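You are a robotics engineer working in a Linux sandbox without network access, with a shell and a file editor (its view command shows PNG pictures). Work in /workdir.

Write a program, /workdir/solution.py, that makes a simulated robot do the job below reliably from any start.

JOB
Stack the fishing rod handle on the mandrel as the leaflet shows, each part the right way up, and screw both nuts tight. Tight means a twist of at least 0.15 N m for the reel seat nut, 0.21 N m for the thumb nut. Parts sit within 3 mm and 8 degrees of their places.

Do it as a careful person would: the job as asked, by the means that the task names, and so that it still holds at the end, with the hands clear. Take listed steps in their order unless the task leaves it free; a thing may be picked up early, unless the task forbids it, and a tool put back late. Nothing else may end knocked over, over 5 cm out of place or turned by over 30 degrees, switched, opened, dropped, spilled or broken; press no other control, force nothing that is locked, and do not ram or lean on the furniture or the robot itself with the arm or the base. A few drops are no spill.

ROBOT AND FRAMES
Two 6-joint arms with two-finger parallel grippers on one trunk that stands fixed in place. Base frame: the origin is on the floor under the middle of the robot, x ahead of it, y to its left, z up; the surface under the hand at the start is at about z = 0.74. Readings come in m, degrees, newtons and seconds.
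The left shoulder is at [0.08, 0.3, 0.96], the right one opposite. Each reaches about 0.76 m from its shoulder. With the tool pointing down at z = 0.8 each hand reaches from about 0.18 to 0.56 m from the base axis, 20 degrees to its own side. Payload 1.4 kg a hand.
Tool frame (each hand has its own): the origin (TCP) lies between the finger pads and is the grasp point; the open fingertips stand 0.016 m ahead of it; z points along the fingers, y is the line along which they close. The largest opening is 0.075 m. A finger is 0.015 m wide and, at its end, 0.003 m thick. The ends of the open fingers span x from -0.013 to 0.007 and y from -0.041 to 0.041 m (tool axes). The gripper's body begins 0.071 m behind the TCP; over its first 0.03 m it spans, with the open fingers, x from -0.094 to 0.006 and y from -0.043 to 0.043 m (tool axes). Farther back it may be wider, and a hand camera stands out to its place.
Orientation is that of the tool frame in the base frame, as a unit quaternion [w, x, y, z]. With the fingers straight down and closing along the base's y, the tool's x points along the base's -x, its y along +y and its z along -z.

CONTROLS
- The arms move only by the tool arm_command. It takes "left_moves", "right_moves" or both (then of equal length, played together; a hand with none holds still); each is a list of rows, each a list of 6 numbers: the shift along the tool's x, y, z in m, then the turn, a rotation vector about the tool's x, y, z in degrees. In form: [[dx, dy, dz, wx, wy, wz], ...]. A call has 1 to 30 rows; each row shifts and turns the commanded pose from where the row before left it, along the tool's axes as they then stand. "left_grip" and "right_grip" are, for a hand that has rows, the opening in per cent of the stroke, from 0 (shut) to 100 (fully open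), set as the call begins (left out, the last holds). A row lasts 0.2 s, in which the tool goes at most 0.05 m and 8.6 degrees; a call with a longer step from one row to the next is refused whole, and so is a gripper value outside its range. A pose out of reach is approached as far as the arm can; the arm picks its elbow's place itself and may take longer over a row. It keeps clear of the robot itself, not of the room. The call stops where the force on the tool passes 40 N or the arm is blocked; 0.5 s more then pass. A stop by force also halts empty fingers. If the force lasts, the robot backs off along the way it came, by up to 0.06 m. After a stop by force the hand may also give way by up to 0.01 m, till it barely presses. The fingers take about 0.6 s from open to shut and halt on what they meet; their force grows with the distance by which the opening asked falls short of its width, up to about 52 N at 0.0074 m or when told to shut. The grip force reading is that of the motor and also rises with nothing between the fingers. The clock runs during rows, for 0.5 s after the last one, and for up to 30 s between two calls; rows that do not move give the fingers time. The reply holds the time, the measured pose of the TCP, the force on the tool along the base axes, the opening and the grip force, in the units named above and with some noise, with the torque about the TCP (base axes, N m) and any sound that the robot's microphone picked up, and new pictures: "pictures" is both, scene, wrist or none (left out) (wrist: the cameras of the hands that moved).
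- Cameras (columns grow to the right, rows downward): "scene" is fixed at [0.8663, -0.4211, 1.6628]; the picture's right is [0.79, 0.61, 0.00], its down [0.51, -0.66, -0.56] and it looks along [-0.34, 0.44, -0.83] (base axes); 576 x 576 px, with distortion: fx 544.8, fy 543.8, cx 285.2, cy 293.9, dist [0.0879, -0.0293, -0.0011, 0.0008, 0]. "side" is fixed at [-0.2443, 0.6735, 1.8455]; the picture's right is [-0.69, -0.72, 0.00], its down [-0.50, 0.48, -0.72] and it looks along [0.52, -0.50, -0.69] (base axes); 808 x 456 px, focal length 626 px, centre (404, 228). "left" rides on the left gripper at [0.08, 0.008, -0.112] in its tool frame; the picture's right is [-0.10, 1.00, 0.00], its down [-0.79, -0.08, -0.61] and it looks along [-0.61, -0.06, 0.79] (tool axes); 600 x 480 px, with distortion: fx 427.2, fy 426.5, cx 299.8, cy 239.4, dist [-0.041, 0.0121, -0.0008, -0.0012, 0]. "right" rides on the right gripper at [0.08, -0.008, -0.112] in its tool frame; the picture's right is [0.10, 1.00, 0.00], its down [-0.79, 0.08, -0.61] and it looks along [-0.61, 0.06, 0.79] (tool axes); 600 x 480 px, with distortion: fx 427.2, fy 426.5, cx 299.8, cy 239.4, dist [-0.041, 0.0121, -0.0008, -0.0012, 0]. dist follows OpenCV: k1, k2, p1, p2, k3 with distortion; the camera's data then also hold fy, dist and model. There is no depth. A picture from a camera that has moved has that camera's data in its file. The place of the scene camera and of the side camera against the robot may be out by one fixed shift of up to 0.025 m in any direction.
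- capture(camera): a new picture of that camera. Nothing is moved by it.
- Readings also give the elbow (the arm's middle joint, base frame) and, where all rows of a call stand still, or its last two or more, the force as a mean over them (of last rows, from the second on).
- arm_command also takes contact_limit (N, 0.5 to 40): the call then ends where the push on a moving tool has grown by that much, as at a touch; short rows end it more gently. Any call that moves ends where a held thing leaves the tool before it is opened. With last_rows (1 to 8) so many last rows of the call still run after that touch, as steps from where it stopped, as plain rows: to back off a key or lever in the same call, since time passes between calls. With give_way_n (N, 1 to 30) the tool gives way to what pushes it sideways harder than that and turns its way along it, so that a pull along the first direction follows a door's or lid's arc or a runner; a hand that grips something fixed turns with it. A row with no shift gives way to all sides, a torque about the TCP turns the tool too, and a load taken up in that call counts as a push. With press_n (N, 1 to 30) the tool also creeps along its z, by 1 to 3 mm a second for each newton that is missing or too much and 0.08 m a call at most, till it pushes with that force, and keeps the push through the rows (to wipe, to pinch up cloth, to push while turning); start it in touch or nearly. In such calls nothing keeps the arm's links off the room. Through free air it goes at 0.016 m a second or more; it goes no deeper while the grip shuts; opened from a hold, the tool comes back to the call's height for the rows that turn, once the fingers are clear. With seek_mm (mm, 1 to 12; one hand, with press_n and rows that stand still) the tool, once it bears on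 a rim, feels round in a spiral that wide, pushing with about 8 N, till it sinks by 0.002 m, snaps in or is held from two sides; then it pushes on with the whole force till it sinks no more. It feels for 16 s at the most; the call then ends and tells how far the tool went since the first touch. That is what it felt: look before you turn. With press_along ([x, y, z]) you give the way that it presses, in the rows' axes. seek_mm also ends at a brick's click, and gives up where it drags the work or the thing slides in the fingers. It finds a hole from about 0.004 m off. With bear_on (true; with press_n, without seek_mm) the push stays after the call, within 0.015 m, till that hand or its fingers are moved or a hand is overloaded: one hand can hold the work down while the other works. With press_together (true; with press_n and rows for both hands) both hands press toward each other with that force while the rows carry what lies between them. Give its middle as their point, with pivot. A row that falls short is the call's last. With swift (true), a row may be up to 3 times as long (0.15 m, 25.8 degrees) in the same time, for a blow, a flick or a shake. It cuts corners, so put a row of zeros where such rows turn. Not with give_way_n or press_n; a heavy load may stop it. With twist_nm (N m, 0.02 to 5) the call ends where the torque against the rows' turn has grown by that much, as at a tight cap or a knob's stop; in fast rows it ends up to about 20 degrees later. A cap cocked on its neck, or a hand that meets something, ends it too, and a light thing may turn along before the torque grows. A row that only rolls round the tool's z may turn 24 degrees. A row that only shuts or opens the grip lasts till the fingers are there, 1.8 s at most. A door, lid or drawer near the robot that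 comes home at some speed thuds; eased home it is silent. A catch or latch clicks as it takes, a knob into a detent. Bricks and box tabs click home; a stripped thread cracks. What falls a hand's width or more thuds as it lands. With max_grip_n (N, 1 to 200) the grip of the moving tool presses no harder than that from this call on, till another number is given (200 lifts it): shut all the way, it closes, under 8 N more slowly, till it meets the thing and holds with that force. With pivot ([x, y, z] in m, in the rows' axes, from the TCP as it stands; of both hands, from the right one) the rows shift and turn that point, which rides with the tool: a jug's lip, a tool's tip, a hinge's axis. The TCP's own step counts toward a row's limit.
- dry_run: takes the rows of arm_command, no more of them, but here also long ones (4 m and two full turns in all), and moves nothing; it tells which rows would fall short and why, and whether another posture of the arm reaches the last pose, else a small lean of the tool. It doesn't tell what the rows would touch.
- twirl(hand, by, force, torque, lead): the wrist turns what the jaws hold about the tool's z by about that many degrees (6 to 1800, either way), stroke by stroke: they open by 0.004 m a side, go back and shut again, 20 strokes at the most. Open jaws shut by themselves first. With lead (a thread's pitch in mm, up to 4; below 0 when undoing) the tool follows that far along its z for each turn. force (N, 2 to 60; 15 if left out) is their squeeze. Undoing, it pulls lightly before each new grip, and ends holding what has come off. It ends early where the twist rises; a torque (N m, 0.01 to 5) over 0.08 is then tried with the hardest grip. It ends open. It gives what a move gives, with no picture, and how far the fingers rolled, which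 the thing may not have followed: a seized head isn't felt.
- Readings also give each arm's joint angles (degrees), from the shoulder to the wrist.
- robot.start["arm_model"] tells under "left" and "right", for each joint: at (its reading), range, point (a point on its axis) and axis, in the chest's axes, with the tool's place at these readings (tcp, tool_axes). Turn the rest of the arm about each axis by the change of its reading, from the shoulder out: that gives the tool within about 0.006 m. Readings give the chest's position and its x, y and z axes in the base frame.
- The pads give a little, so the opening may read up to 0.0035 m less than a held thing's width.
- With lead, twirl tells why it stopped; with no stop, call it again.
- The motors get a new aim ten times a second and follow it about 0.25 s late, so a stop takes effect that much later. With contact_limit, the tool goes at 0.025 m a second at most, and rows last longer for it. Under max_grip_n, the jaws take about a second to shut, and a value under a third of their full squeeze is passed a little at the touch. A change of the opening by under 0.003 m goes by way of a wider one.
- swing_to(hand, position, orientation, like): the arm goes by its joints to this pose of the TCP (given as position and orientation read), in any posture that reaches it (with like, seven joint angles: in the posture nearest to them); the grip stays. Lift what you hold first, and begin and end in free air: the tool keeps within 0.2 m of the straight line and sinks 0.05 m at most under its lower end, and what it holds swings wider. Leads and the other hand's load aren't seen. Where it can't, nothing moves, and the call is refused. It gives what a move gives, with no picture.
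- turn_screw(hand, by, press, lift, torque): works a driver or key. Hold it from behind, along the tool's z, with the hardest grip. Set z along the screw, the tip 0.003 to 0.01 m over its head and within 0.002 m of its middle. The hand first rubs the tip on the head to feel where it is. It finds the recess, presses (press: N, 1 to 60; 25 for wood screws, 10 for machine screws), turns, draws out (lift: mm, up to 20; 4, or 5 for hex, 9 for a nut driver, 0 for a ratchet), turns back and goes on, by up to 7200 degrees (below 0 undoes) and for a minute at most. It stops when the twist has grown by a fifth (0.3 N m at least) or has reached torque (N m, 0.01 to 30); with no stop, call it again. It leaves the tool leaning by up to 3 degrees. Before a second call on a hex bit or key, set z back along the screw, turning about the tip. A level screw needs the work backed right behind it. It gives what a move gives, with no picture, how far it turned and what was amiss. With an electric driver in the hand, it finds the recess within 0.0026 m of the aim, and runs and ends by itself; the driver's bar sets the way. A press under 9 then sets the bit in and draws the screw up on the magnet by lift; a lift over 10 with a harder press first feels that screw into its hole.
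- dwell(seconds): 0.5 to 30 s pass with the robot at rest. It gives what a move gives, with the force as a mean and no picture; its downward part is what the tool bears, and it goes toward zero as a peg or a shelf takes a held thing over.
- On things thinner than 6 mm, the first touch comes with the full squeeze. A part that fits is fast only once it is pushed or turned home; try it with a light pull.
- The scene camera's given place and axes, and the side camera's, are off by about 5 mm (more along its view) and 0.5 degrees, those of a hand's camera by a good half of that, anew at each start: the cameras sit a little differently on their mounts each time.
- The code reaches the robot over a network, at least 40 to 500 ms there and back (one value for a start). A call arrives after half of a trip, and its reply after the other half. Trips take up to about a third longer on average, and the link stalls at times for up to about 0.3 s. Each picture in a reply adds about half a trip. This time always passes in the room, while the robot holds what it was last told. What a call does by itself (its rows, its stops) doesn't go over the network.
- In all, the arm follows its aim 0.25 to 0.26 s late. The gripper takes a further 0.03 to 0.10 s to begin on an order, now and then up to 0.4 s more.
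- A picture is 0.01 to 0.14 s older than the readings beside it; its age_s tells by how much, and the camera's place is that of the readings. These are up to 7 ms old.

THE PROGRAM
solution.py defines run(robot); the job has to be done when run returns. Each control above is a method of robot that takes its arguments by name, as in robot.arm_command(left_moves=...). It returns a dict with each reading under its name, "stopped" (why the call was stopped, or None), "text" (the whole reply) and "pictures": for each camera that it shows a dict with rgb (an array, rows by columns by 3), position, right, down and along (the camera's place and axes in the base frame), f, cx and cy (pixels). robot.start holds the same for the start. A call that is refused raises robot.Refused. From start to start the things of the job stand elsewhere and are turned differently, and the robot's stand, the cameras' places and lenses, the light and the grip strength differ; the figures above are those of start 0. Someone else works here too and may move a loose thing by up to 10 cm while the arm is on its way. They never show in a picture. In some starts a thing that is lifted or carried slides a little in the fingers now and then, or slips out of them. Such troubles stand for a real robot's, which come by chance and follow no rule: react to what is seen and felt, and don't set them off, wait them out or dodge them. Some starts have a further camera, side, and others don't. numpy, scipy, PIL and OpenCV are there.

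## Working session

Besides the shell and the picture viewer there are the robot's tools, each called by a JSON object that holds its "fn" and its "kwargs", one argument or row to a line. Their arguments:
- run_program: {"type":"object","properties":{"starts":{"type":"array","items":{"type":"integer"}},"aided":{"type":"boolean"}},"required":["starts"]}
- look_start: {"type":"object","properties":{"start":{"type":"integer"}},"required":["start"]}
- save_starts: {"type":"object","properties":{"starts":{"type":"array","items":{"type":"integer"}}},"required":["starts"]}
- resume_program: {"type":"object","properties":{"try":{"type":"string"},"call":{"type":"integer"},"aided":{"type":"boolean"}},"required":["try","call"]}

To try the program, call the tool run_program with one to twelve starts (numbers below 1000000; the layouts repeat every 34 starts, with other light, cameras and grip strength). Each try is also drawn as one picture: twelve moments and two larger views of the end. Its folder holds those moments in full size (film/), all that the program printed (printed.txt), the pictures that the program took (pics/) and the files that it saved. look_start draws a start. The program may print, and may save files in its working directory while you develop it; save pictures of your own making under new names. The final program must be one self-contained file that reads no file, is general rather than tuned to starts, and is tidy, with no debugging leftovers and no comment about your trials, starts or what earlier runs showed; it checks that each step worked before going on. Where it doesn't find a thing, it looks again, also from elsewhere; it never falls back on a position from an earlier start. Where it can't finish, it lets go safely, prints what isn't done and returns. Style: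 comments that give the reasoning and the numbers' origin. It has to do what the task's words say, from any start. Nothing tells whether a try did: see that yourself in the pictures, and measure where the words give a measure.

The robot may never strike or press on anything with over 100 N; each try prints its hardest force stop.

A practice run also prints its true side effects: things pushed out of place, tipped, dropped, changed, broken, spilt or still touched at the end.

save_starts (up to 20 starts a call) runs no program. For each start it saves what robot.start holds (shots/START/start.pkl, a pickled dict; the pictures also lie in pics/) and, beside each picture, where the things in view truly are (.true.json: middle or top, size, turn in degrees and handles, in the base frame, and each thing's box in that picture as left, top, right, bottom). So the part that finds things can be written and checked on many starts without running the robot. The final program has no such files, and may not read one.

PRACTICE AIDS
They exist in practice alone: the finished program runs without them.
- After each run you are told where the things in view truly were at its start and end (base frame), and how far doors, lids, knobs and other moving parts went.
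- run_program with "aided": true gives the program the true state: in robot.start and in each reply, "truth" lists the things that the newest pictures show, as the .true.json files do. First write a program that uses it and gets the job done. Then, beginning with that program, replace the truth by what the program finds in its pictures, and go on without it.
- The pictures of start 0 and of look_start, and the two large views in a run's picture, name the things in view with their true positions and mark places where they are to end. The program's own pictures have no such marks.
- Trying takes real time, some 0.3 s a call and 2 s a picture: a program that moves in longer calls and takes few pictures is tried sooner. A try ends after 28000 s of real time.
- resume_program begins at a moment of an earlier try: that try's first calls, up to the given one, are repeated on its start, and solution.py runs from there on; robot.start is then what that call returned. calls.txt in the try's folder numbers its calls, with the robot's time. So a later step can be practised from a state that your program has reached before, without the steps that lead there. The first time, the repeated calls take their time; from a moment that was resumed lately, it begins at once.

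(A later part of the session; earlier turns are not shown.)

```bash
cd /workdir; mkdir -p dev; cat > dev/u.py <<'E'
import json,glob,numpy as np,pickle,cv2
from scipy.optimize import least_squares
from scipy.spatial.transform import Rotation as Ro
from PIL import Image
np.set_printoptions(precision=3,suppress=True,linewidth=200)
def start(s): return pickle.load(open(f'/workdir/shots/{s}/start.pkl','rb'))
def truth(s):
    th={}
    for f in glob.glob(f'/workdir/shots/{s}/pics/*.true.json'):
        for t in json.load(open(f))['things']: th[(t['name'],tuple(t['centre']))]=t
    return list(th.values())
def proj(p,P):
    R=np.array([p['right'],p['down'],p['along']]).T
    q=(np.asarray(P,float)-p['position'])@R
    x=q[...,0]/q[...,2];y=q[...,1]/q[...,2]
    k1,k2,p1,p2,k3=p.get('dist',np.zeros(5)); r=x*x+y*y; g=1+k1*r+k2*r*r+k3*r**3
    return np.stack([p['f']*(x*g+2*p1*x*y+p2*(r+2*x*x))+p['cx'],p.get('fy',p['f'])*(y*g+p1*(r+2*y*y)+2*p2*x*y)+p['cy']],-1)
def ortho(p,z,x0=0.25,x1=0.8,y0=-0.45,y1=0.52,res=0.002):
    X,Y=np.meshgrid(np.arange(x1,x0,-res),np.arange(y1,y0,-res),indexing='ij')
    u=proj(p,np.stack([X,Y,0*X+z],-1)).astype(np.float32)
    return cv2.remap(p['rgb'],u[...,0],u[...,1],cv2.INTER_LINEAR),X,Y
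def grid(ims,n,path='/tmp/a.png',scale=1):
    h=max(i.shape[0] for i in ims);w=max(i.shape[1] for i in ims)
    W=np.zeros((h*((len(ims)+n-1)//n),w*n,3),np.uint8)
    for k,i in enumerate(ims): W[k//n*h:k//n*h+i.shape[0],k%n*w:k%n*w+i.shape[1]]=i if i.ndim==3 else i[...,None]
    if scale!=1: W=cv2.resize(W,None,fx=scale,fy=scale,interpolation=cv2.INTER_AREA if scale<1 else cv2.INTER_CUBIC)
    Image.fromarray(W).save(path)
E
cat > /tmp/s.py <<'E'
import sys; sys.path.insert(0,'/workdir/dev')
from u import *
ims=[];M={}
for s in range(34):
    d=start(s); best=None
    for c in ['scene','side']:
        im,X,Y=ortho(d['pictures'][c],0.755)
        f=cv2.GaussianBlur(im,(0,0),1).astype(float)
        m=((f[...,0]>1.25*f[...,1])&(f[...,1]>1.15*f[...,2])&(abs(Y-0.06)<0.16)&(X<0.68)).astype(np.uint8)
        m=cv2.morphologyEx(m,cv2.MORPH_CLOSE,np.ones((7,7)))
        n,l,st,ce=cv2.connectedComponentsWithStats(m)
        if n>1:
            k=1+st[1:,4].argmax()
            if best is None or st[k,4]>best[0]: best=(st[k,4],X[l==k].mean(),Y[l==k].mean(),im)
    a,x,y,im=best; M[s]=(x,y)
    print(s,a,'%.3f %.3f  L %.3f R %.3f'%(x,y,np.hypot(x-.06,y-.3),np.hypot(x-.06,y+.3)))
    ims.append(im)
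grid(ims[:12],3,scale=1)
pickle.dump(M,open('/workdir/dev/M.pkl','wb'))
E
python3 /tmp/s.py
```

```text
0 2237 0.503 0.051  L 0.508 R 0.565
1 1908 0.489 0.049  L 0.497 R 0.553
2 1123 0.503 0.068  L 0.500 R 0.576
3 22 0.352 0.047  L 0.386 R 0.453
4 2337 0.497 0.052  L 0.503 R 0.561
5 1612 0.533 -0.071  L 0.601 R 0.526
6 124 0.519 0.114  L 0.495 R 0.618
7 137 0.410 -0.010  L 0.467 R 0.455
8 75 0.355 0.055  L 0.384 R 0.462
9 1722 0.513 0.071  L 0.507 R 0.585
10 1324 0.486 0.070  L 0.485 R 0.564
11 2439 0.507 0.049  L 0.513 R 0.567
12 44 0.356 0.086  L 0.366 R 0.486
13 2355 0.490 0.094  L 0.476 R 0.583
14 520 0.513 0.097  L 0.496 R 0.602
15 892 0.503 -0.002  L 0.536 R 0.534
16 2168 0.515 0.049  L 0.520 R 0.574
17 3688 0.489 0.067  L 0.488 R 0.565
18 2302 0.507 0.055  L 0.510 R 0.571
19 151 0.489 0.107  L 0.471 R 0.592
20 39 0.436 -0.034  L 0.503 R 0.461
21 2135 0.524 0.065  L 0.520 R 0.590
22 2632 0.548 0.097  L 0.529 R 0.629
23 1595 0.487 0.051  L 0.494 R 0.552
24 185 0.540 0.017  L 0.557 R 0.575
25 2239 0.508 0.058  L 0.509 R 0.573
26 1589 0.490 0.079  L 0.484 R 0.574
27 2523 0.498 0.058  L 0.500 R 0.566
28 2214 0.506 0.069  L 0.502 R 0.579
29 2094 0.489 0.036  L 0.504 R 0.545
30 1735 0.512 0.052  L 0.516 R 0.573
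31 1909 0.490 0.048  L 0.498 R 0.553
32 2737 0.497 0.061  L 0.498 R 0.567
33 2327 0.491 0.043  L 0.502 R 0.551
```

View /tmp/a.png

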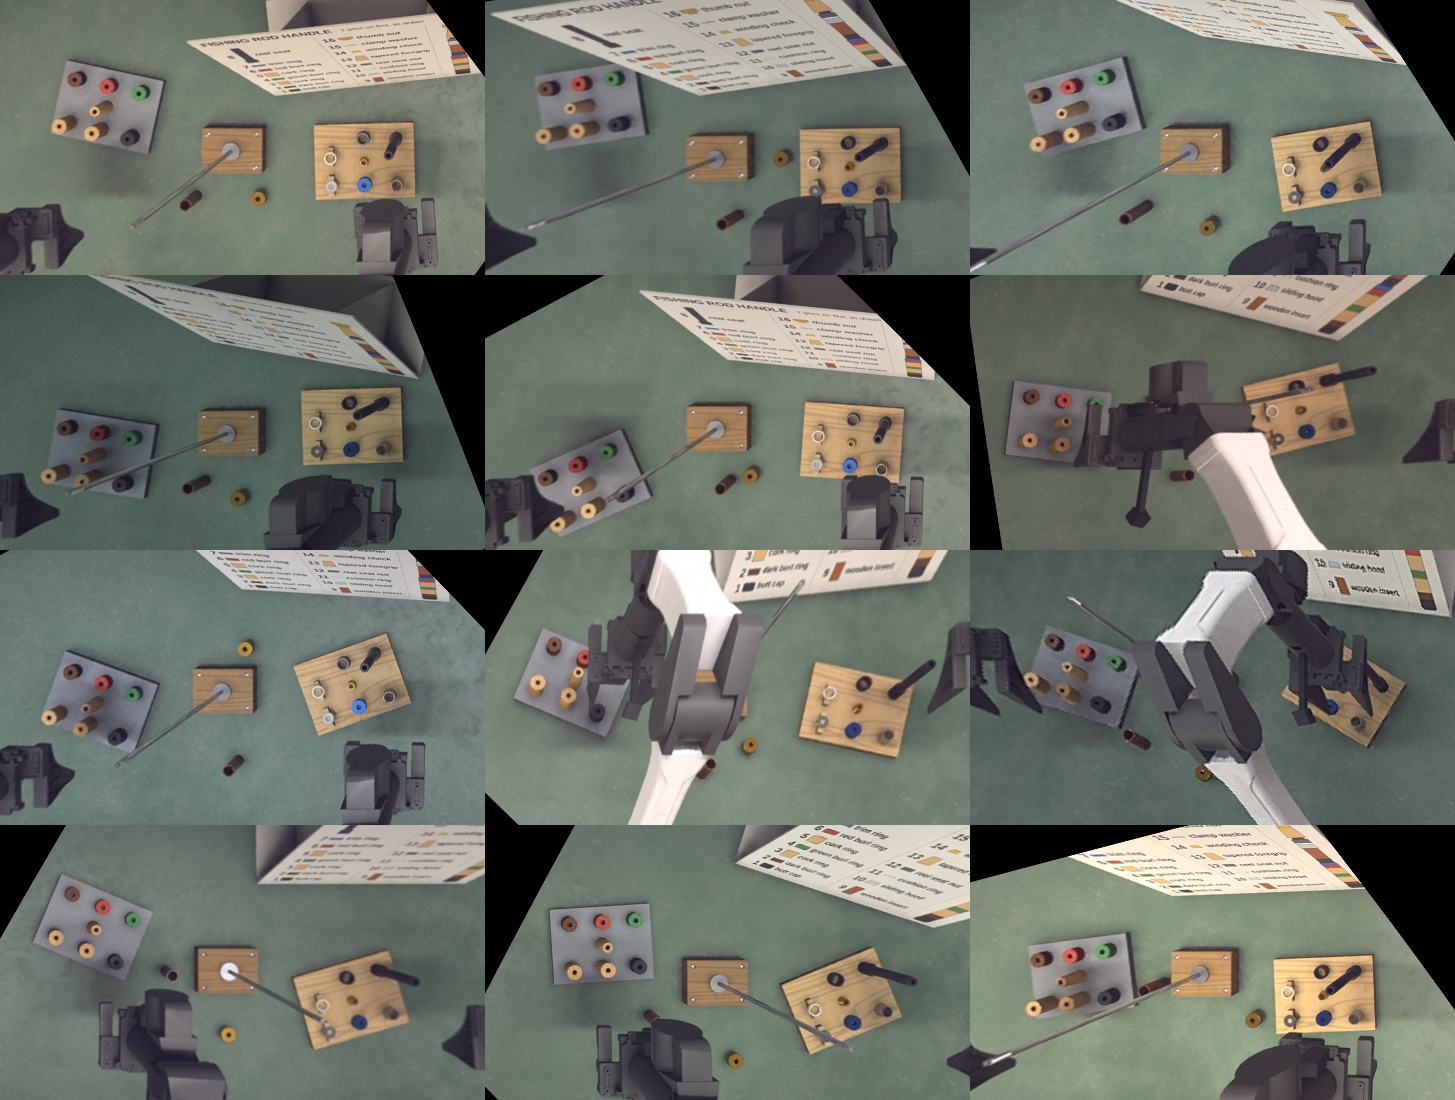

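```bash
cd /workdir; cat > dev/kin.py <<'E'
from u import *
class Kin:
    def __init__(s,d,side):
        m=d['arm_model'][side]; s.idx=[0,1,3,4,5,6]
        s.at=np.array(m['at'])[s.idx]; s.rng=np.array(m['range'])[s.idx]
        c=np.array(d['chest position'])
        s.pt=np.array(m['point'])[s.idx]+c; s.ax=np.array(m['axis'])[s.idx]
        s.tcp=np.array(m['tcp'])+c; s.R=Ro.from_matrix(np.array(m['tool_axes']).T).as_matrix()
    def fk(s,q,all=False):
        R=np.eye(3);t=np.zeros(3);P=[];A=[]
        for i in range(6):
            P.append(R@s.pt[i]+t);A.append(R@s.ax[i])
            r=cv2.Rodrigues(s.ax[i]*np.radians(q[i]-s.at[i]))[0]
            t=t+R@(s.pt[i]-r@s.pt[i]);R=R@r
        if all: return R@s.tcp+t,R@s.R,np.array(P),np.array(A)
        return R@s.tcp+t,R@s.R
    def ik(s,p,R,q=None):
        q=s.at.copy() if q is None else q.copy()
        for it in range(60):
            a,B,P,A=s.fk(q,True)
            e=np.r_[p-a,0.2*cv2.Rodrigues(R@B.T)[0].ravel()]
            if np.linalg.norm(e)<1e-4: break
            J=np.r_[np.cross(A,a-P).T,0.2*A.T]
            dq=np.degrees(np.linalg.solve(J.T@J+1e-4*np.eye(6),J.T@e))
            q=np.clip(q+dq*min(1,20/abs(dq).max()),s.rng[:,0],s.rng[:,1])
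        return q,np.linalg.norm(e)
D=np.diag([-1.,1,-1])
def ori(yaw,tilt,roll=0): return Ro.from_euler('ZY',[yaw,-tilt],degrees=True).as_matrix()@D@Ro.from_euler('Z',roll,degrees=True).as_matrix()
E
cat > /tmp/s.py <<'E'
import sys; sys.path.insert(0,'/workdir/dev')
from kin import *
d=start(0);k=Kin(d,'left')
print(ori(0,30))
for z in [0.76,0.80,0.86,0.95,1.03,1.06,1.10]:
    o='z %.2f '%z
    for t in [0,15,30,35,40,45,50,60,75,90]:
        ok=[r for r in np.arange(0.15,0.8,0.01) if k.ik(np.array([0.06+r,0.3,z]),ori(0,t))[1]<5e-4]
        o+=' %d:%s'%(t,'%.2f-%.2f'%(ok[0],ok[-1]) if ok else '-')
    print(o)
E
python3 /tmp/s.py
```

```text
[[-0.866  0.     0.5  ]
 [ 0.     1.     0.   ]
 [-0.5    0.    -0.866]]
z 0.76  0:0.15-0.49 15:0.15-0.55 30:0.19-0.61 35:0.21-0.63 40:0.23-0.65 45:0.25-0.67 50:0.26-0.69 60:0.32-0.72 75:0.46-0.74 90:0.58-0.75
z 0.80  0:0.15-0.48 15:0.15-0.55 30:0.15-0.61 35:0.18-0.63 40:0.21-0.65 45:0.24-0.67 50:0.26-0.69 60:0.30-0.72 75:0.42-0.75 90:0.56-0.76
z 0.86  0:0.15-0.47 15:0.15-0.53 30:0.15-0.60 35:0.15-0.62 40:0.15-0.64 45:0.15-0.66 50:0.16-0.68 60:0.27-0.71 75:0.33-0.75 90:0.52-0.77
z 0.95  0:0.15-0.41 15:0.15-0.50 30:0.15-0.57 35:0.15-0.59 40:0.15-0.61 45:0.15-0.63 50:0.15-0.66 60:0.16-0.70 75:0.22-0.74 90:0.34-0.77
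z 1.03  0:0.17-0.27 15:0.15-0.43 30:0.15-0.52 35:0.15-0.54 40:0.15-0.57 45:0.15-0.59 50:0.15-0.62 60:0.15-0.67 75:0.17-0.72 90:0.23-0.76
z 1.06  0:- 15:0.15-0.39 30:0.15-0.50 35:0.15-0.52 40:0.15-0.55 45:0.15-0.57 50:0.15-0.60 60:0.15-0.65 75:0.15-0.71 90:0.21-0.75
z 1.10  0:- 15:- 30:0.15-0.46 35:0.15-0.49 40:0.15-0.51 45:0.15-0.54 50:0.15-0.57 60:0.15-0.62 75:0.15-0.69 90:0.18-0.74
```

```bash
cd /workdir; cat > dev/lib0.py <<'E'
import numpy as np, cv2, pickle
from scipy.spatial.transform import Rotation as Ro
np.set_printoptions(precision=4,suppress=True,linewidth=200)
D=np.diag([-1.,1,-1])
def ori(yaw,tilt,roll=0): return Ro.from_euler('ZY',[yaw,-tilt],degrees=True).as_matrix()@D@Ro.from_euler('Z',roll,degrees=True).as_matrix()
LOG=[]
class Arm:
    def __init__(s,robot,side):
        s.robot=robot;s.side=side;s.base=np.array([0.06,0.3 if side=='left' else -0.3])
        s.take(robot.start); s.cp=s.p.copy(); s.cR=s.R.copy()
    def take(s,r):
        s.r=r; s.p=np.array(r[s.side+'_position']); s.R=Ro.from_quat(r[s.side+'_orientation'],scalar_first=True).as_matrix()
        s.F=np.array(r[s.side+'_contact_force']); s.T=np.array(r[s.side+'_torque']); s.gap=r[s.side+'_finger_gap']
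    def yaw(s,p): return np.degrees(np.arctan2(p[1]-s.base[1],p[0]-s.base[0]))
    def rows(s,p,R,step=0.03,ang=6):
        dr=Ro.from_matrix(s.cR.T@R).as_rotvec(); dp=np.array(p)-s.cp
        n=max(1,int(np.ceil(max(np.linalg.norm(dp)/step,np.degrees(np.linalg.norm(dr))/ang))))
        out=[]
        for i in range(n):
            out.append([float(v) for v in np.r_[s.cR.T@dp/n,np.degrees(dr/n)]])
            s.cp=s.cp+dp/n; s.cR=s.cR@Ro.from_rotvec(dr/n).as_matrix()
        return out
    def go(s,p,R=None,grip=None,still=0,step=0.03,ang=6,tag='',**kw):
        R=s.cR if R is None else R
        rows=s.rows(p,R,step,ang)+[[0.]*6]*still
        return s.send(rows,grip,tag,**kw)
    def send(s,rows,grip=None,tag='',**kw):
        for i in range(0,len(rows),30):
            a={s.side+'_moves':rows[i:i+30]}
            if grip is not None: a[s.side+'_grip']=grip
            r=s.robot.arm_command(**a,**kw); s.take(r)
            LOG.append((tag,s.side,s.cp.copy(),s.cR.copy(),r))
            if r['stopped']: break
        print(tag,s.side[0],'t%.1f'%r['time_s'],'p',s.p,'e',np.round((s.p-s.cp)*1000,1),np.round(Ro.from_matrix(s.R@s.cR.T).as_rotvec(degrees=True),1),'F',s.F,s.T,'gap',s.gap,r[s.side+'_finger_force'],r['stopped'] or '')
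        return r
    def cap(s,tag='',cam=None):
        r=s.robot.capture(camera=cam or s.side); s.take(r); LOG.append((tag,s.side,s.cp.copy(),s.cR.copy(),r)); return r
def dump(): pickle.dump(LOG,open('log.pkl','wb'))
def find(r,name): return [t for t in r.get('truth',[]) if t['name']==name]
E
cat > dev/e1.py <<'E'
def run(robot):
    L=Arm(robot,'left');R=Arm(robot,'right')
    print(robot.start['truth'][0], [a for a in dir(robot) if a[0]!='_'])
    try:
        for i in range(3): L.go(L.cp,tag='still')
        print(L.r['text'])
        M=np.array([0.5,0.052,1.03])
        for A,t in((L,45),(R,50)):
            y=A.yaw(M); u=np.array([np.cos(np.radians(y)),np.sin(np.radians(y)),0])
            A.go([0.38,A.base[1],0.98],ori(0,20),tag='up')
            A.go(M-0.12*u,ori(y,t),tag='near')
        L.cap('L far');R.cap('R far');L.cap('scene','scene');L.cap('side','side')
        print(L.r['text'])
        y=L.yaw(M); u=np.array([np.cos(np.radians(y)),np.sin(np.radians(y)),0])
        L.go(M+[0,0,0.04],tag='over'); L.cap('L over'); R.cap('R sees L')
        p0=L.cp.copy()
        for ax in range(3):
            for k in [1,2,3,4,3,2,1,0]:
                L.go(p0+np.eye(3)[ax]*k*0.001,tag='step%d %d'%(ax,k))
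        L.go(M-0.06*u+[0,0,0.04]); L.go(M-0.06*u+[0,0,-0.03],ori(y,35)); L.cap('tip')
        L.go([0.38,0.3,0.95],ori(0,20))
        L.go([0.5,0.3,0.83],ori(0,30)); L.cap('tray')
        R.go([0.38,-0.3,0.95],ori(0,20))
        R.go([0.42,-0.18,0.81],ori(15,30)); R.cap('tray')
        R.go([0.42,-0.26,0.81],ori(5,45)); R.cap('tray')
        R.go([0.38,-0.02,0.81],ori(40,35)); R.cap('nut')
        R.go([0.37,-0.03,0.775],ori(45,45)); R.cap('nut')
    finally: dump()
E
cat dev/lib0.py dev/e1.py > solution.py
```

```text
(no output)
```

{"fn": "run_program", "kwargs": {
  "starts": [0],
  "aided": true
}}

```text
start 0: the program crashed; ended at 10 s after 8 calls; force stops 0; side effects: none; picture: runs/004_start0/film.png
truly, at the start (base frame, m): butt cap middle [0.524, 0.262, 0.758], turned -102.0 degrees; dark burl ring middle [0.639, 0.371, 0.755], turned -102.0 degrees; cork ring middle [0.538, 0.326, 0.762], turned -102.0 degrees; green burl ring middle [0.612, 0.244, 0.755], turned -102.0 degrees; cork ring middle [0.551, 0.39, 0.762], turned -102.0 degrees; red burl ring middle [0.626, 0.308, 0.755], turned -102.0 degrees; trim ring middle [0.432, -0.202, 0.753], turned -88.0 degrees; reel seat middle [0.524, -0.264, 0.793], turned -88.0 degrees; wooden insert middle [0.401, 0.141, 0.759], turned -98.0 degrees; sliding hood middle [0.434, -0.267, 0.755], turned -88.0 degrees; cushion ring middle [0.487, -0.135, 0.759], turned -88.0 degrees; tapered foregrip middle [0.582, 0.317, 0.764], turned -102.0 degrees; winding check middle [0.477, -0.2, 0.753], turned -88.0 degrees; clamp washer middle [0.43, -0.137, 0.758], turned -88.0 degrees; reel seat nut middle [0.525, -0.199, 0.754], turned -88.0 degrees; thumb nut middle [0.402, 0.01, 0.747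], turned -125.0 degrees
truly, at the end (base frame, m): butt cap middle [0.524, 0.262, 0.758], turned -102.0 degrees; dark burl ring middle [0.639, 0.371, 0.755], turned -102.0 degrees; cork ring middle [0.538, 0.326, 0.762], turned -102.0 degrees; green burl ring middle [0.612, 0.244, 0.755], turned -102.0 degrees; cork ring middle [0.551, 0.39, 0.762], turned -102.0 degrees; red burl ring middle [0.626, 0.308, 0.755], turned -102.0 degrees; trim ring middle [0.432, -0.202, 0.753], turned -88.0 degrees; reel seat middle [0.524, -0.264, 0.793], turned -88.0 degrees; wooden insert middle [0.401, 0.141, 0.759], turned -98.0 degrees; sliding hood middle [0.434, -0.267, 0.755], turned -88.0 degrees; cushion ring middle [0.487, -0.135, 0.759], turned -88.0 degrees; tapered foregrip middle [0.582, 0.317, 0.764], turned -102.0 degrees; winding check middle [0.477, -0.2, 0.753], turned -88.0 degrees; clamp washer middle [0.43, -0.137, 0.758], turned -88.0 degrees; reel seat nut middle [0.525, -0.199, 0.754], turned -88.0 degrees; thumb nut middle [0.402, 0.01, 0.747], turned -125.0 degrees
 0. 0.] F [ 0.2 -0.4  0. ] [ 0.    0.   -0.01] gap 0.0749 0.0 
still l t1.6 p [0.397  0.3001 0.8853] e [-0.1 -0.1  0. ] [0. 0. 0.] F [ 0.4  0.5 -0.1] [-0.04 -0.03 -0.03] gap 0.0749 0.1 
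still l t2.3 p [0.397  0.3001 0.8853] e [-0.1 -0.1  0. ] [0. 0. 0.] F [-0.9  0.4 -0.1] [ 0.05  0.   -0.01] gap 0.0749 0.0 
time_s: 2.3
left_position: [0.397, 0.3001, 0.8853]
left_orientation: [-0.004, 0.002, 1.0, 0.002]
left_contact_force: [-0.9, 0.4, -0.1]
left_mean force: [0.15, -0.06, 0.25]
left_torque: [0.05, 0.0, -0.01]
left_finger_gap: 0.0749
left_finger_force: 0.0
left_joint angles: [0.1, 27.1, 0.0, 92.8, 60.6, 90.2, -0.1]
left_elbow: [0.2001, 0.3, 1.1951]
right_position: [0.3996, -0.3005, 0.8842]
right_orientation: [0.002, -0.002, 1.0, -0.002]
right_contact_force: [-0.1, -0.7, 0.0]
right_mean force: [-0.3, 0.18, 0.03]
right_torque: [0.0, 0.0, 0.04]
right_finger_gap: 0.0749
right_finger_force: 0.0
right_joint angles: [0.1, 27.1, 0.0, 92.8, 59.9, 90.2, -0.1]
right_elbow: [0.2001, -0.2999, 1.1949]
left joints allow a turn about the tool's z of: [120.0, -120.0]
chest position: [0.0001, 0.0, 0.9599]
chest axes: [[1.0, 0.0, 0.0], [0.0, 1.0, 0.0], [0.0, 0.0, 1.0]]
up l t3.7 p [0.3803 0.3    0.9806] e [ 0.3 -0.   0.6] [ 0. -0. -0.] F [ 0.  -0.3 -0.5] [-0.01 -0.03 -0.01] gap 0.0749 0.0 
near l t5.7 p [0.3941 0.1116 1.0287] e [-1.4  0.7 -1.3] [-0.2  0.1  0.1] F [ 1.  -0.4  1.1] [ 0.01  0.06 -0.04] gap 0.0749 0.0 
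up r t7.1 p [ 0.3811 -0.2987  0.9775] e [ 1.1  1.3 -2.5] [0.1 0.3 0. ] F [0.8 0.1 1. ] [ 0.    0.02 -0.01] gap 0.0749 0.1 
near r t9.6 p [ 0.4051 -0.0231  1.0292] e [-1.2 -0.1 -0.8] [ 0.1  0.2 -0.3] F [-0.9 -0.4  0.1] [ 0.01 -0.03  0.03] gap 0.0749 0.1 
Traceback (most recent call last):
  File "solution.py", line 51, in run
    L.cap('L far');R.cap('R far');L.cap('scene','scene');L.cap('side','side')
    ~~~~~^^^^^^^^^
  File "solution.py", line 37, in cap
    r=s.robot.capture(camera=cam or s.side); s.take(r); LOG.append((tag,s.side,s.cp.copy(),s.cR.copy(),r)); return r
                                             ~~~~~~^^^
  File "solution.py", line 12, in take
    s.r=r; s.p=np.array(r[s.side+'_position']); s.R=Ro.from_quat(r[s.side+'_orientation'],scalar_first=True).as_matrix()
                        ~^^^^^^^^^^^^^^^^^^^^
KeyError: 'left_position'
```

```bash
cd /workdir; sed -i 's/r=s.robot.capture(camera=cam or s.side); s.take(r);/r=s.robot.capture(camera=cam or s.side);/' dev/lib0.py
cat >> dev/lib0.py <<'E'
import builtins
_f=open('out.txt','w')
def print(*a,**k): builtins.print(*a,file=_f,flush=True,**k)
E
sed -i "s/^        print(L.r\['text'\])$/        print(LOG[-1][-1].keys())/" dev/e1.py
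cat dev/lib0.py dev/e1.py > solution.py
```

```text
(no output)
```

{"fn": "run_program", "kwargs": {
  "starts": [0],
  "aided": true
}}

```text
start 0: the program ran to its end; ended at 47 s after 53 calls; force stops 0; side effects: none; picture: runs/005_start0/film.png
truly, at the start (base frame, m): butt cap middle [0.524, 0.262, 0.758], turned -102.0 degrees; dark burl ring middle [0.639, 0.371, 0.755], turned -102.0 degrees; cork ring middle [0.538, 0.326, 0.762], turned -102.0 degrees; green burl ring middle [0.612, 0.244, 0.755], turned -102.0 degrees; cork ring middle [0.551, 0.39, 0.762], turned -102.0 degrees; red burl ring middle [0.626, 0.308, 0.755], turned -102.0 degrees; trim ring middle [0.432, -0.202, 0.753], turned -88.0 degrees; reel seat middle [0.524, -0.264, 0.793], turned -88.0 degrees; wooden insert middle [0.401, 0.141, 0.759], turned -98.0 degrees; sliding hood middle [0.434, -0.267, 0.755], turned -88.0 degrees; cushion ring middle [0.487, -0.135, 0.759], turned -88.0 degrees; tapered foregrip middle [0.582, 0.317, 0.764], turned -102.0 degrees; winding check middle [0.477, -0.2, 0.753], turned -88.0 degrees; clamp washer middle [0.43, -0.137, 0.758], turned -88.0 degrees; reel seat nut middle [0.525, -0.199, 0.754], turned -88.0 degrees; thumb nut middle [0.402, 0.01, 0.747], turned -125.0 degrees
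truly, at the end (base frame, m): butt cap middle [0.524, 0.262, 0.758], turned -102.0 degrees; dark burl ring middle [0.639, 0.371, 0.755], turned -102.0 degrees; cork ring middle [0.538, 0.326, 0.762], turned -102.0 degrees; green burl ring middle [0.612, 0.244, 0.755], turned -102.0 degrees; cork ring middle [0.551, 0.39, 0.762], turned -102.0 degrees; red burl ring middle [0.626, 0.308, 0.755], turned -102.0 degrees; trim ring middle [0.432, -0.202, 0.753], turned -88.0 degrees; reel seat middle [0.524, -0.264, 0.793], turned -88.0 degrees; wooden insert middle [0.401, 0.141, 0.759], turned -98.0 degrees; sliding hood middle [0.434, -0.267, 0.755], turned -88.0 degrees; cushion ring middle [0.487, -0.135, 0.759], turned -88.0 degrees; tapered foregrip middle [0.582, 0.317, 0.764], turned -102.0 degrees; winding check middle [0.477, -0.2, 0.753], turned -88.0 degrees; clamp washer middle [0.43, -0.137, 0.758], turned -88.0 degrees; reel seat nut middle [0.525, -0.199, 0.754], turned -88.0 degrees; thumb nut middle [0.402, 0.01, 0.747], turned -125.0 degrees
```

```bash
cd /workdir; d=$(ls -d runs/* | tail -1); ls $d $d/pics; cut -c1-200 $d/out.txt
```

```text
runs/005_start0:
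calls.txt
film
film.png
log.pkl
out.txt
pics
printed.txt
solution.py

runs/005_start0/pics:
000_left.json
000_left.png
000_right.json
000_right.png
000_scene.json
000_scene.png
000_side.json
000_side.png
009_left.json
009_left.png
010_right.json
010_right.png
011_scene.json
011_scene.png
012_side.json
012_side.png
014_left.json
014_left.png
015_right.json
015_right.png
046_left.json
046_left.png
050_left.json
050_left.png
053_right.json
053_right.png
056_right.json
056_right.png
058_right.json
058_right.png
060_right.json
060_right.png
{'name': 'butt cap', 'centre': [0.524, 0.262, 0.758], 'size': [0.03, 0.029, 0.018], 'yaw': -102.0, 'tilt': 0, 'foot_top_z': [0.749, 0.767]} ['Refused', 'start']
still l t0.8 p [0.397  0.3001 0.8853] e [-0.1 -0.1  0. ] [0. 0. 0.] F [ 0.2 -0.4  0. ] [ 0.    0.   -0.01] gap 0.0749 0.0 
still l t1.5 p [0.397  0.3001 0.8853] e [-0.1 -0.1  0. ] [0. 0. 0.] F [ 0.4  0.5 -0.1] [-0.04 -0.03 -0.03] gap 0.0749 0.1 
still l t2.3 p [0.397  0.3001 0.8853] e [-0.1 -0.1  0. ] [0. 0. 0.] F [-0.9  0.4 -0.1] [ 0.05  0.   -0.01] gap 0.0749 0.0 
dict_keys(['stopped', 'text', 'time_s', 'left_position', 'left_orientation', 'left_contact_force', 'left_mean force', 'left_torque', 'left_finger_gap', 'left_finger_force', 'left_joint angles', 'left_
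up l t3.7 p [0.3803 0.2999 0.9804] e [ 0.3 -0.1  0.4] [-0.1  0.1  0.1] F [ 1.2 -0.4  0.6] [ 0.   -0.01  0.  ] gap 0.0749 0.0 
near l t5.7 p [0.3935 0.1114 1.0285] e [-2.   0.5 -1.5] [-0.2  0.3  0.1] F [-1.3  0.9 -0.5] [-0.01  0.04 -0.04] gap 0.0749 0.0 
up r t7.1 p [ 0.3805 -0.2986  0.9775] e [ 0.5  1.4 -2.5] [-0.1  0.2 -0.1] F [ 0.  -0.2 -0.9] [-0.03 -0.02  0.01] gap 0.0749 0.0 
near r t9.8 p [ 0.4043 -0.0233  1.0295] e [-2.  -0.3 -0.5] [ 0.1  0.2 -0.1] F [-0.4  0.1  0.5] [ 0.01 -0.03  0.03] gap 0.0749 0.1 
dict_keys(['stopped', 'text', 'taken', 'truth', 'pictures'])
over l t11.8 p [0.4987 0.0518 1.072 ] e [-1.3 -0.2  2. ] [ 0.3 -0.1  0.2] F [-2.7  1.9 -1.1] [-0.02 -0.03  0.03] gap 0.0749 0.0 
step0 1 l t12.8 p [0.5006 0.0514 1.0731] e [-0.4 -0.6  3.1] [ 0.1 -0.3  0.2] F [-1.4  0.6 -0.4] [ 0.   -0.01 -0.02] gap 0.0749 0.0 
step0 2 l t13.5 p [0.5012 0.0516 1.0719] e [-0.8 -0.4  1.9] [ 0.1 -0.1  0.3] F [-0.3  0.4 -0.5] [-0.03 -0.05  0.02] gap 0.0749 0.1 
step0 3 l t14.3 p [0.5026 0.0514 1.0726] e [-0.4 -0.6  2.6] [ 0.1 -0.2  0.4] F [-1.7  0.9 -1.2] [-0.04  0.03  0.02] gap 0.0749 0.1 
step0 4 l t15.1 p [0.5032 0.052  1.0715] e [-0.8 -0.   1.5] [ 0.1 -0.1  0.3] F [ 0.   0.6 -0.1] [0.   0.02 0.02] gap 0.0749 0.0 
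step0 3 l t15.8 p [0.5032 0.052  1.0715] e [ 0.2 -0.   1.5] [ 0.1 -0.1  0.3] F [-0.9  0.3  0.5] [-0.01  0.    0.01] gap 0.0749 0.0 
step0 2 l t16.6 p [0.5017 0.0523 1.0692] e [-0.3  0.3 -0.8] [0.2 0.1 0.1] F [ 0.7 -0.7  0.6] [0.03 0.01 0.01] gap 0.0749 0.1 
step0 1 l t17.4 p [0.5008 0.052  1.0691] e [-0.2 -0.  -0.9] [0.3 0.1 0.2] F [ 1.5 -0.7  0.6] [-0.01  0.   -0.02] gap 0.0749 0.0 
step0 0 l t18.1 p [0.5001 0.0526 1.0684] e [ 0.1  0.6 -1.6] [0.2 0.1 0.1] F [ 2.4 -0.5  0.5] [ 0.    0.01 -0.01] gap 0.0749 0.1 
step1 1 l t18.9 p [0.4998 0.0529 1.0682] e [-0.2 -0.1 -1.8] [0.3 0.2 0.2] F [ 1.2 -0.7  1. ] [0.02 0.03 0.02] gap 0.0749 0.1 
step1 2 l t19.7 p [0.5004 0.0537 1.0683] e [ 0.4 -0.3 -1.7] [0.3 0.2 0.2] F [ 1.6 -1.2  1.5] [ 0.04 -0.01  0.02] gap 0.0749 0.0 
step1 3 l t20.5 p [0.5004 0.0536 1.0687] e [ 0.4 -1.4 -1.3] [0.2 0.1 0.1] F [ 1.   0.1 -0.5] [0.   0.   0.03] gap 0.0749 0.1 
step1 4 l t21.2 p [0.5006 0.055  1.069 ] e [ 0.6 -1.  -1. ] [0.2 0.1 0.3] F [ 1.5 -0.4  1.5] [-0.04  0.    0.01] gap 0.0749 0.0 
step1 3 l t22.0 p [0.5002 0.0537 1.0694] e [ 0.2 -1.3 -0.6] [ 0.2 -0.   0.1] F [ 0.1 -0.7 -0.1] [ 0.03 -0.02  0.02] gap 0.0749 0.1 
step1 2 l t22.8 p [0.4997 0.0533 1.0702] e [-0.3 -0.7  0.2] [ 0.2 -0.1  0.2] F [-0.4  0.2 -2.5] [ 0.   -0.01 -0.02] gap 0.0749 0.1 
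step1 1 l t23.6 p [0.4999 0.0534 1.0698] e [-0.1  0.4 -0.2] [ 0.1 -0.   0. ] F [ 0.4 -1.4  0.4] [-0.01  0.    0.02] gap 0.0749 0.1 
step1 0 l t24.3 p [0.5002 0.052  1.0712] e [ 0.2 -0.   1.2] [ 0.1 -0.1 -0. ] F [ 1.  -0.6  1.3] [ 0.    0.04 -0.06] gap 0.0749 0.1 
step2 1 l t25.1 p [0.5002 0.052  1.0711] e [ 0.2 -0.   0.1] [ 0.1 -0.1 -0. ] F [-1.1  0.8 -1.5] [-0.02 -0.02 -0.02] gap 0.0749 0.1 
step2 2 l t25.9 p [0.5007 0.052  1.072 ] e [ 0.7 -0.   0. ] [-0.  -0.2 -0. ] F [-2.8  1.4 -1.3] [-0.02 -0.01 -0.03] gap 0.0749 0.1 
step2 3 l t26.6 p [0.5003 0.0509 1.0735] e [ 0.3 -1.1  0.5] [-0.  -0.2 -0. ] F [-0.9  1.3 -0.7] [ 0.01  0.01 -0.01] gap 0.0749 0.1 
step2 4 l t27.4 p [0.5    0.0514 1.074 ] e [-0.  -0.6  0. ] [-0.  -0.2 -0. ] F [-1.   0.4 -0.8] [-0.02 -0.07  0.01] gap 0.0749 0.0 
step2 3 l t28.2 p [0.4994 0.0526 1.0728] e [-0.6  0.6 -0.2] [ 0.1 -0.  -0. ] F [ 1.7 -1.2  1.4] [-0.01  0.   -0.01] gap 0.0749 0.2 
step2 2 l t29.0 p [0.4985 0.0526 1.0704] e [-1.5  0.6 -1.6] [ 0.2  0.1 -0.1] F [ 1.4 -0.6  1.3] [ 0.06 -0.01  0.  ] gap 0.0749 0.1 
step2 1 l t29.7 p [0.4985 0.0526 1.0702] e [-1.5  0.6 -0.8] [ 0.2  0.2 -0.1] F [ 1.2 -0.6  0.5] [ 0.01 -0.01  0.01] gap 0.0749 0.0 
step2 0 l t30.5 p [0.499  0.0528 1.07  ] e [-1.   0.8  0. ] [ 0.2  0.1 -0.1] F [1.  0.4 0. ] [0.   0.05 0.01] gap 0.0749 0.1 
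 l t31.7 p [0.448  0.0827 1.0714] e [0.3 1.2 1.4] [ 0.2 -0.   0. ] F [ 1.6 -0.3  0.8] [0. 0. 0.] gap 0.0749 0.0 
 l t32.9 p [0.4495 0.0821 1.0003] e [1.8 0.6 0.3] [ 0.1 -0.2 -0.1] F [-0.5 -0.3  0. ] [ 0.   -0.02  0.03] gap 0.0749 0.0 
 l t35.3 p [0.3824 0.3023 0.9509] e [2.4 2.3 0.9] [ 0.1 -0.3  0.1] F [1.3 0.9 0.2] [-0.02  0.03  0.05] gap 0.0749 0.2 
 l t37.0 p [0.4989 0.2995 0.8312] e [-1.1 -0.5  1.2] [-0.   0.2 -0. ] F [-1.4  0.8  0.4] [-0.01  0.04  0.  ] gap 0.0749 0.0 
 r t39.7 p [ 0.3821 -0.3025  0.9515] e [ 2.1 -2.5  1.5] [ 0.1 -0.   0. ] F [-1.2 -0.5 -0.4] [ 0.01 -0.02  0.03] gap 0.0749 0.1 
 r t41.9 p [ 0.4193 -0.178   0.8102] e [-0.7  2.   0.2] [ 0.1 -0.  -0.2] F [ 2.1  0.8 -0.7] [ 0.   -0.01 -0.02] gap 0.0749 0.1 
 r t43.4 p [ 0.4187 -0.2587  0.8111] e [-1.3  1.3  1.1] [-0.   0.3 -0.2] F [ 1.7  0.2 -0.9] [-0.02  0.03 -0.06] gap 0.0749 0.1 
 r t45.8 p [ 0.3819 -0.0198  0.808 ] e [ 1.9  0.2 -2. ] [ 0.2 -0.1 -0.4] F [-0.3 -1.7  0.2] [ 0.04 -0.02 -0.01] gap 0.0749 0.1 
 r t46.9 p [ 0.3727 -0.0306  0.7746] e [ 2.7 -0.6 -0.4] [ 0.2 -0.1 -0.4] F [-1.2 -0.2  0.4] [ 0.    0.05 -0.03] gap 0.0749 0.1 
```

```bash
cd /workdir; cat > dev/g.py <<'E'
import sys; sys.path.insert(0,'/workdir/dev')
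from u import *
d=sys.argv[1]; d=sorted(glob.glob('/workdir/runs/*'))[-1] if d=='-' else glob.glob(f'/workdir/runs/{int(d):03d}*')[0]
n=int(sys.argv[2]); sc=float(sys.argv[3])
fs=[f for k in sys.argv[4:] for f in sorted(glob.glob(f'{d}/pics/{int(k):03d}_*.png'))] if len(sys.argv)>4 else [f for f in sorted(glob.glob(f'{d}/pics/*.png')) if '/000_' not in f]
print([f.split('/')[-1] for f in fs])
grid([np.array(Image.open(f).convert('RGB'))[:480,:600] for f in fs],n,scale=sc)
E
python3 dev/g.py - 3 1 9 10 14 15 46 50 53 56 60
```

```text
['009_left.png', '010_right.png', '014_left.png', '015_right.png', '046_left.png', '050_left.png', '053_right.png', '056_right.png', '060_right.png']
```

View /tmp/a.png

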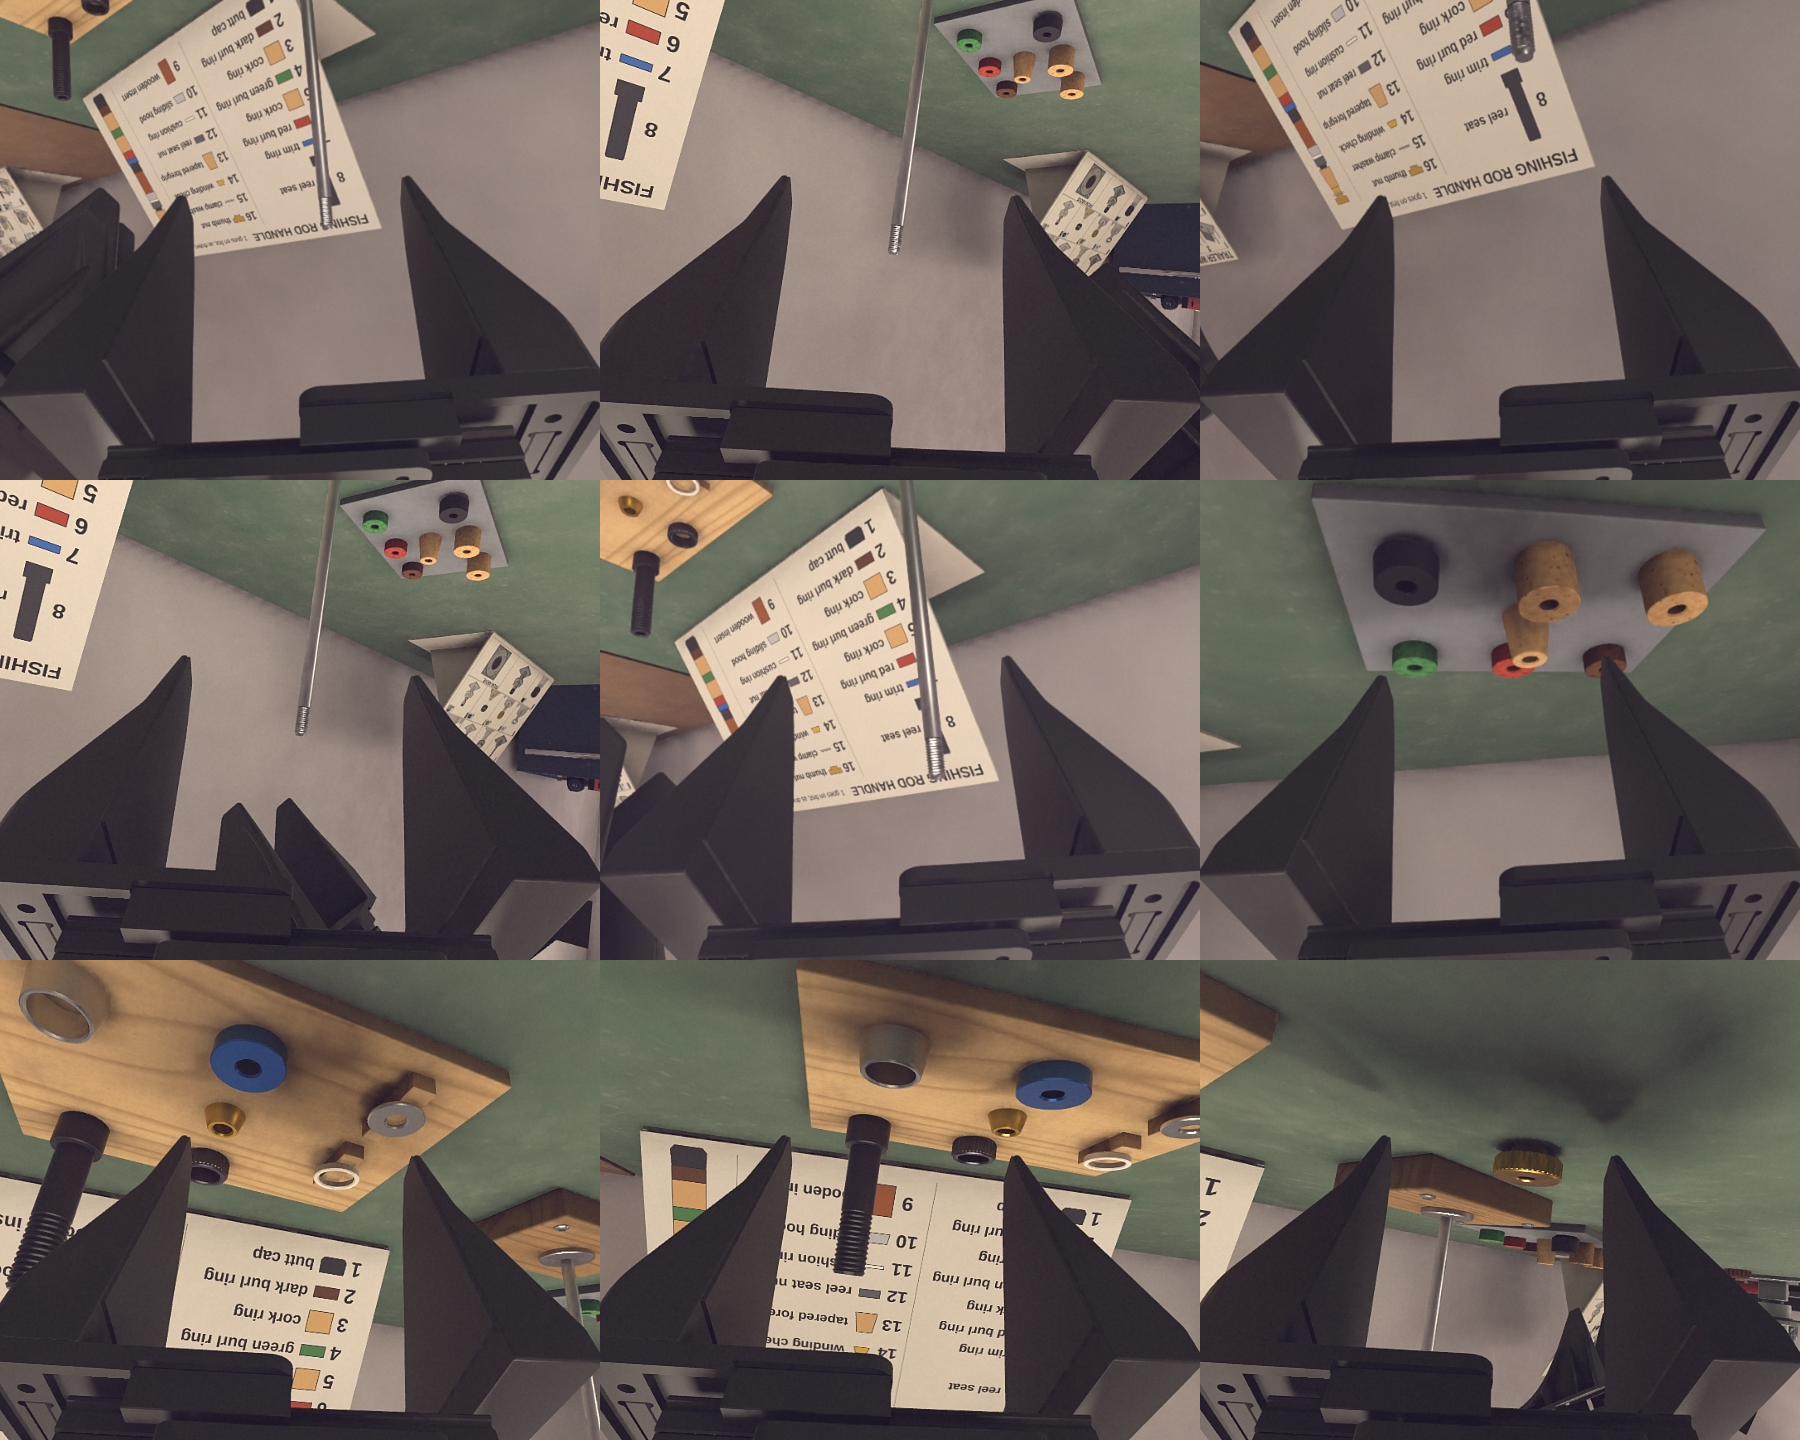

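```bash
cd /workdir; cat > /tmp/s.py <<'E'
import sys; sys.path.insert(0,'/workdir/dev')
from u import *
d='runs/005_start0/pics/'
def c(f,x,y,w,flip=True):
    im=Image.open(d+f).crop((x-w,y-w,x+w,y+w)).resize((400,400),Image.BICUBIC)
    return np.array(im.rotate(180) if flip else im)
grid([c('046_left.png',335,275,40),c('010_right.png',295,235,30),c('014_left.png',322,40,40),c('060_right.png',328,200,50),
c('056_right.png',260,235,90),c('056_right.png',400,170,55),c('053_right.png',370,170,70),c('050_left.png',270,120,110),
c('056_right.png',292,95,50),c('011_scene.png',230,250,170,False),c('012_side.png',410,230,150,False),c('015_right.png',290,380,90)],4)
E
python3 /tmp/s.py
```

```text
(no output)
```

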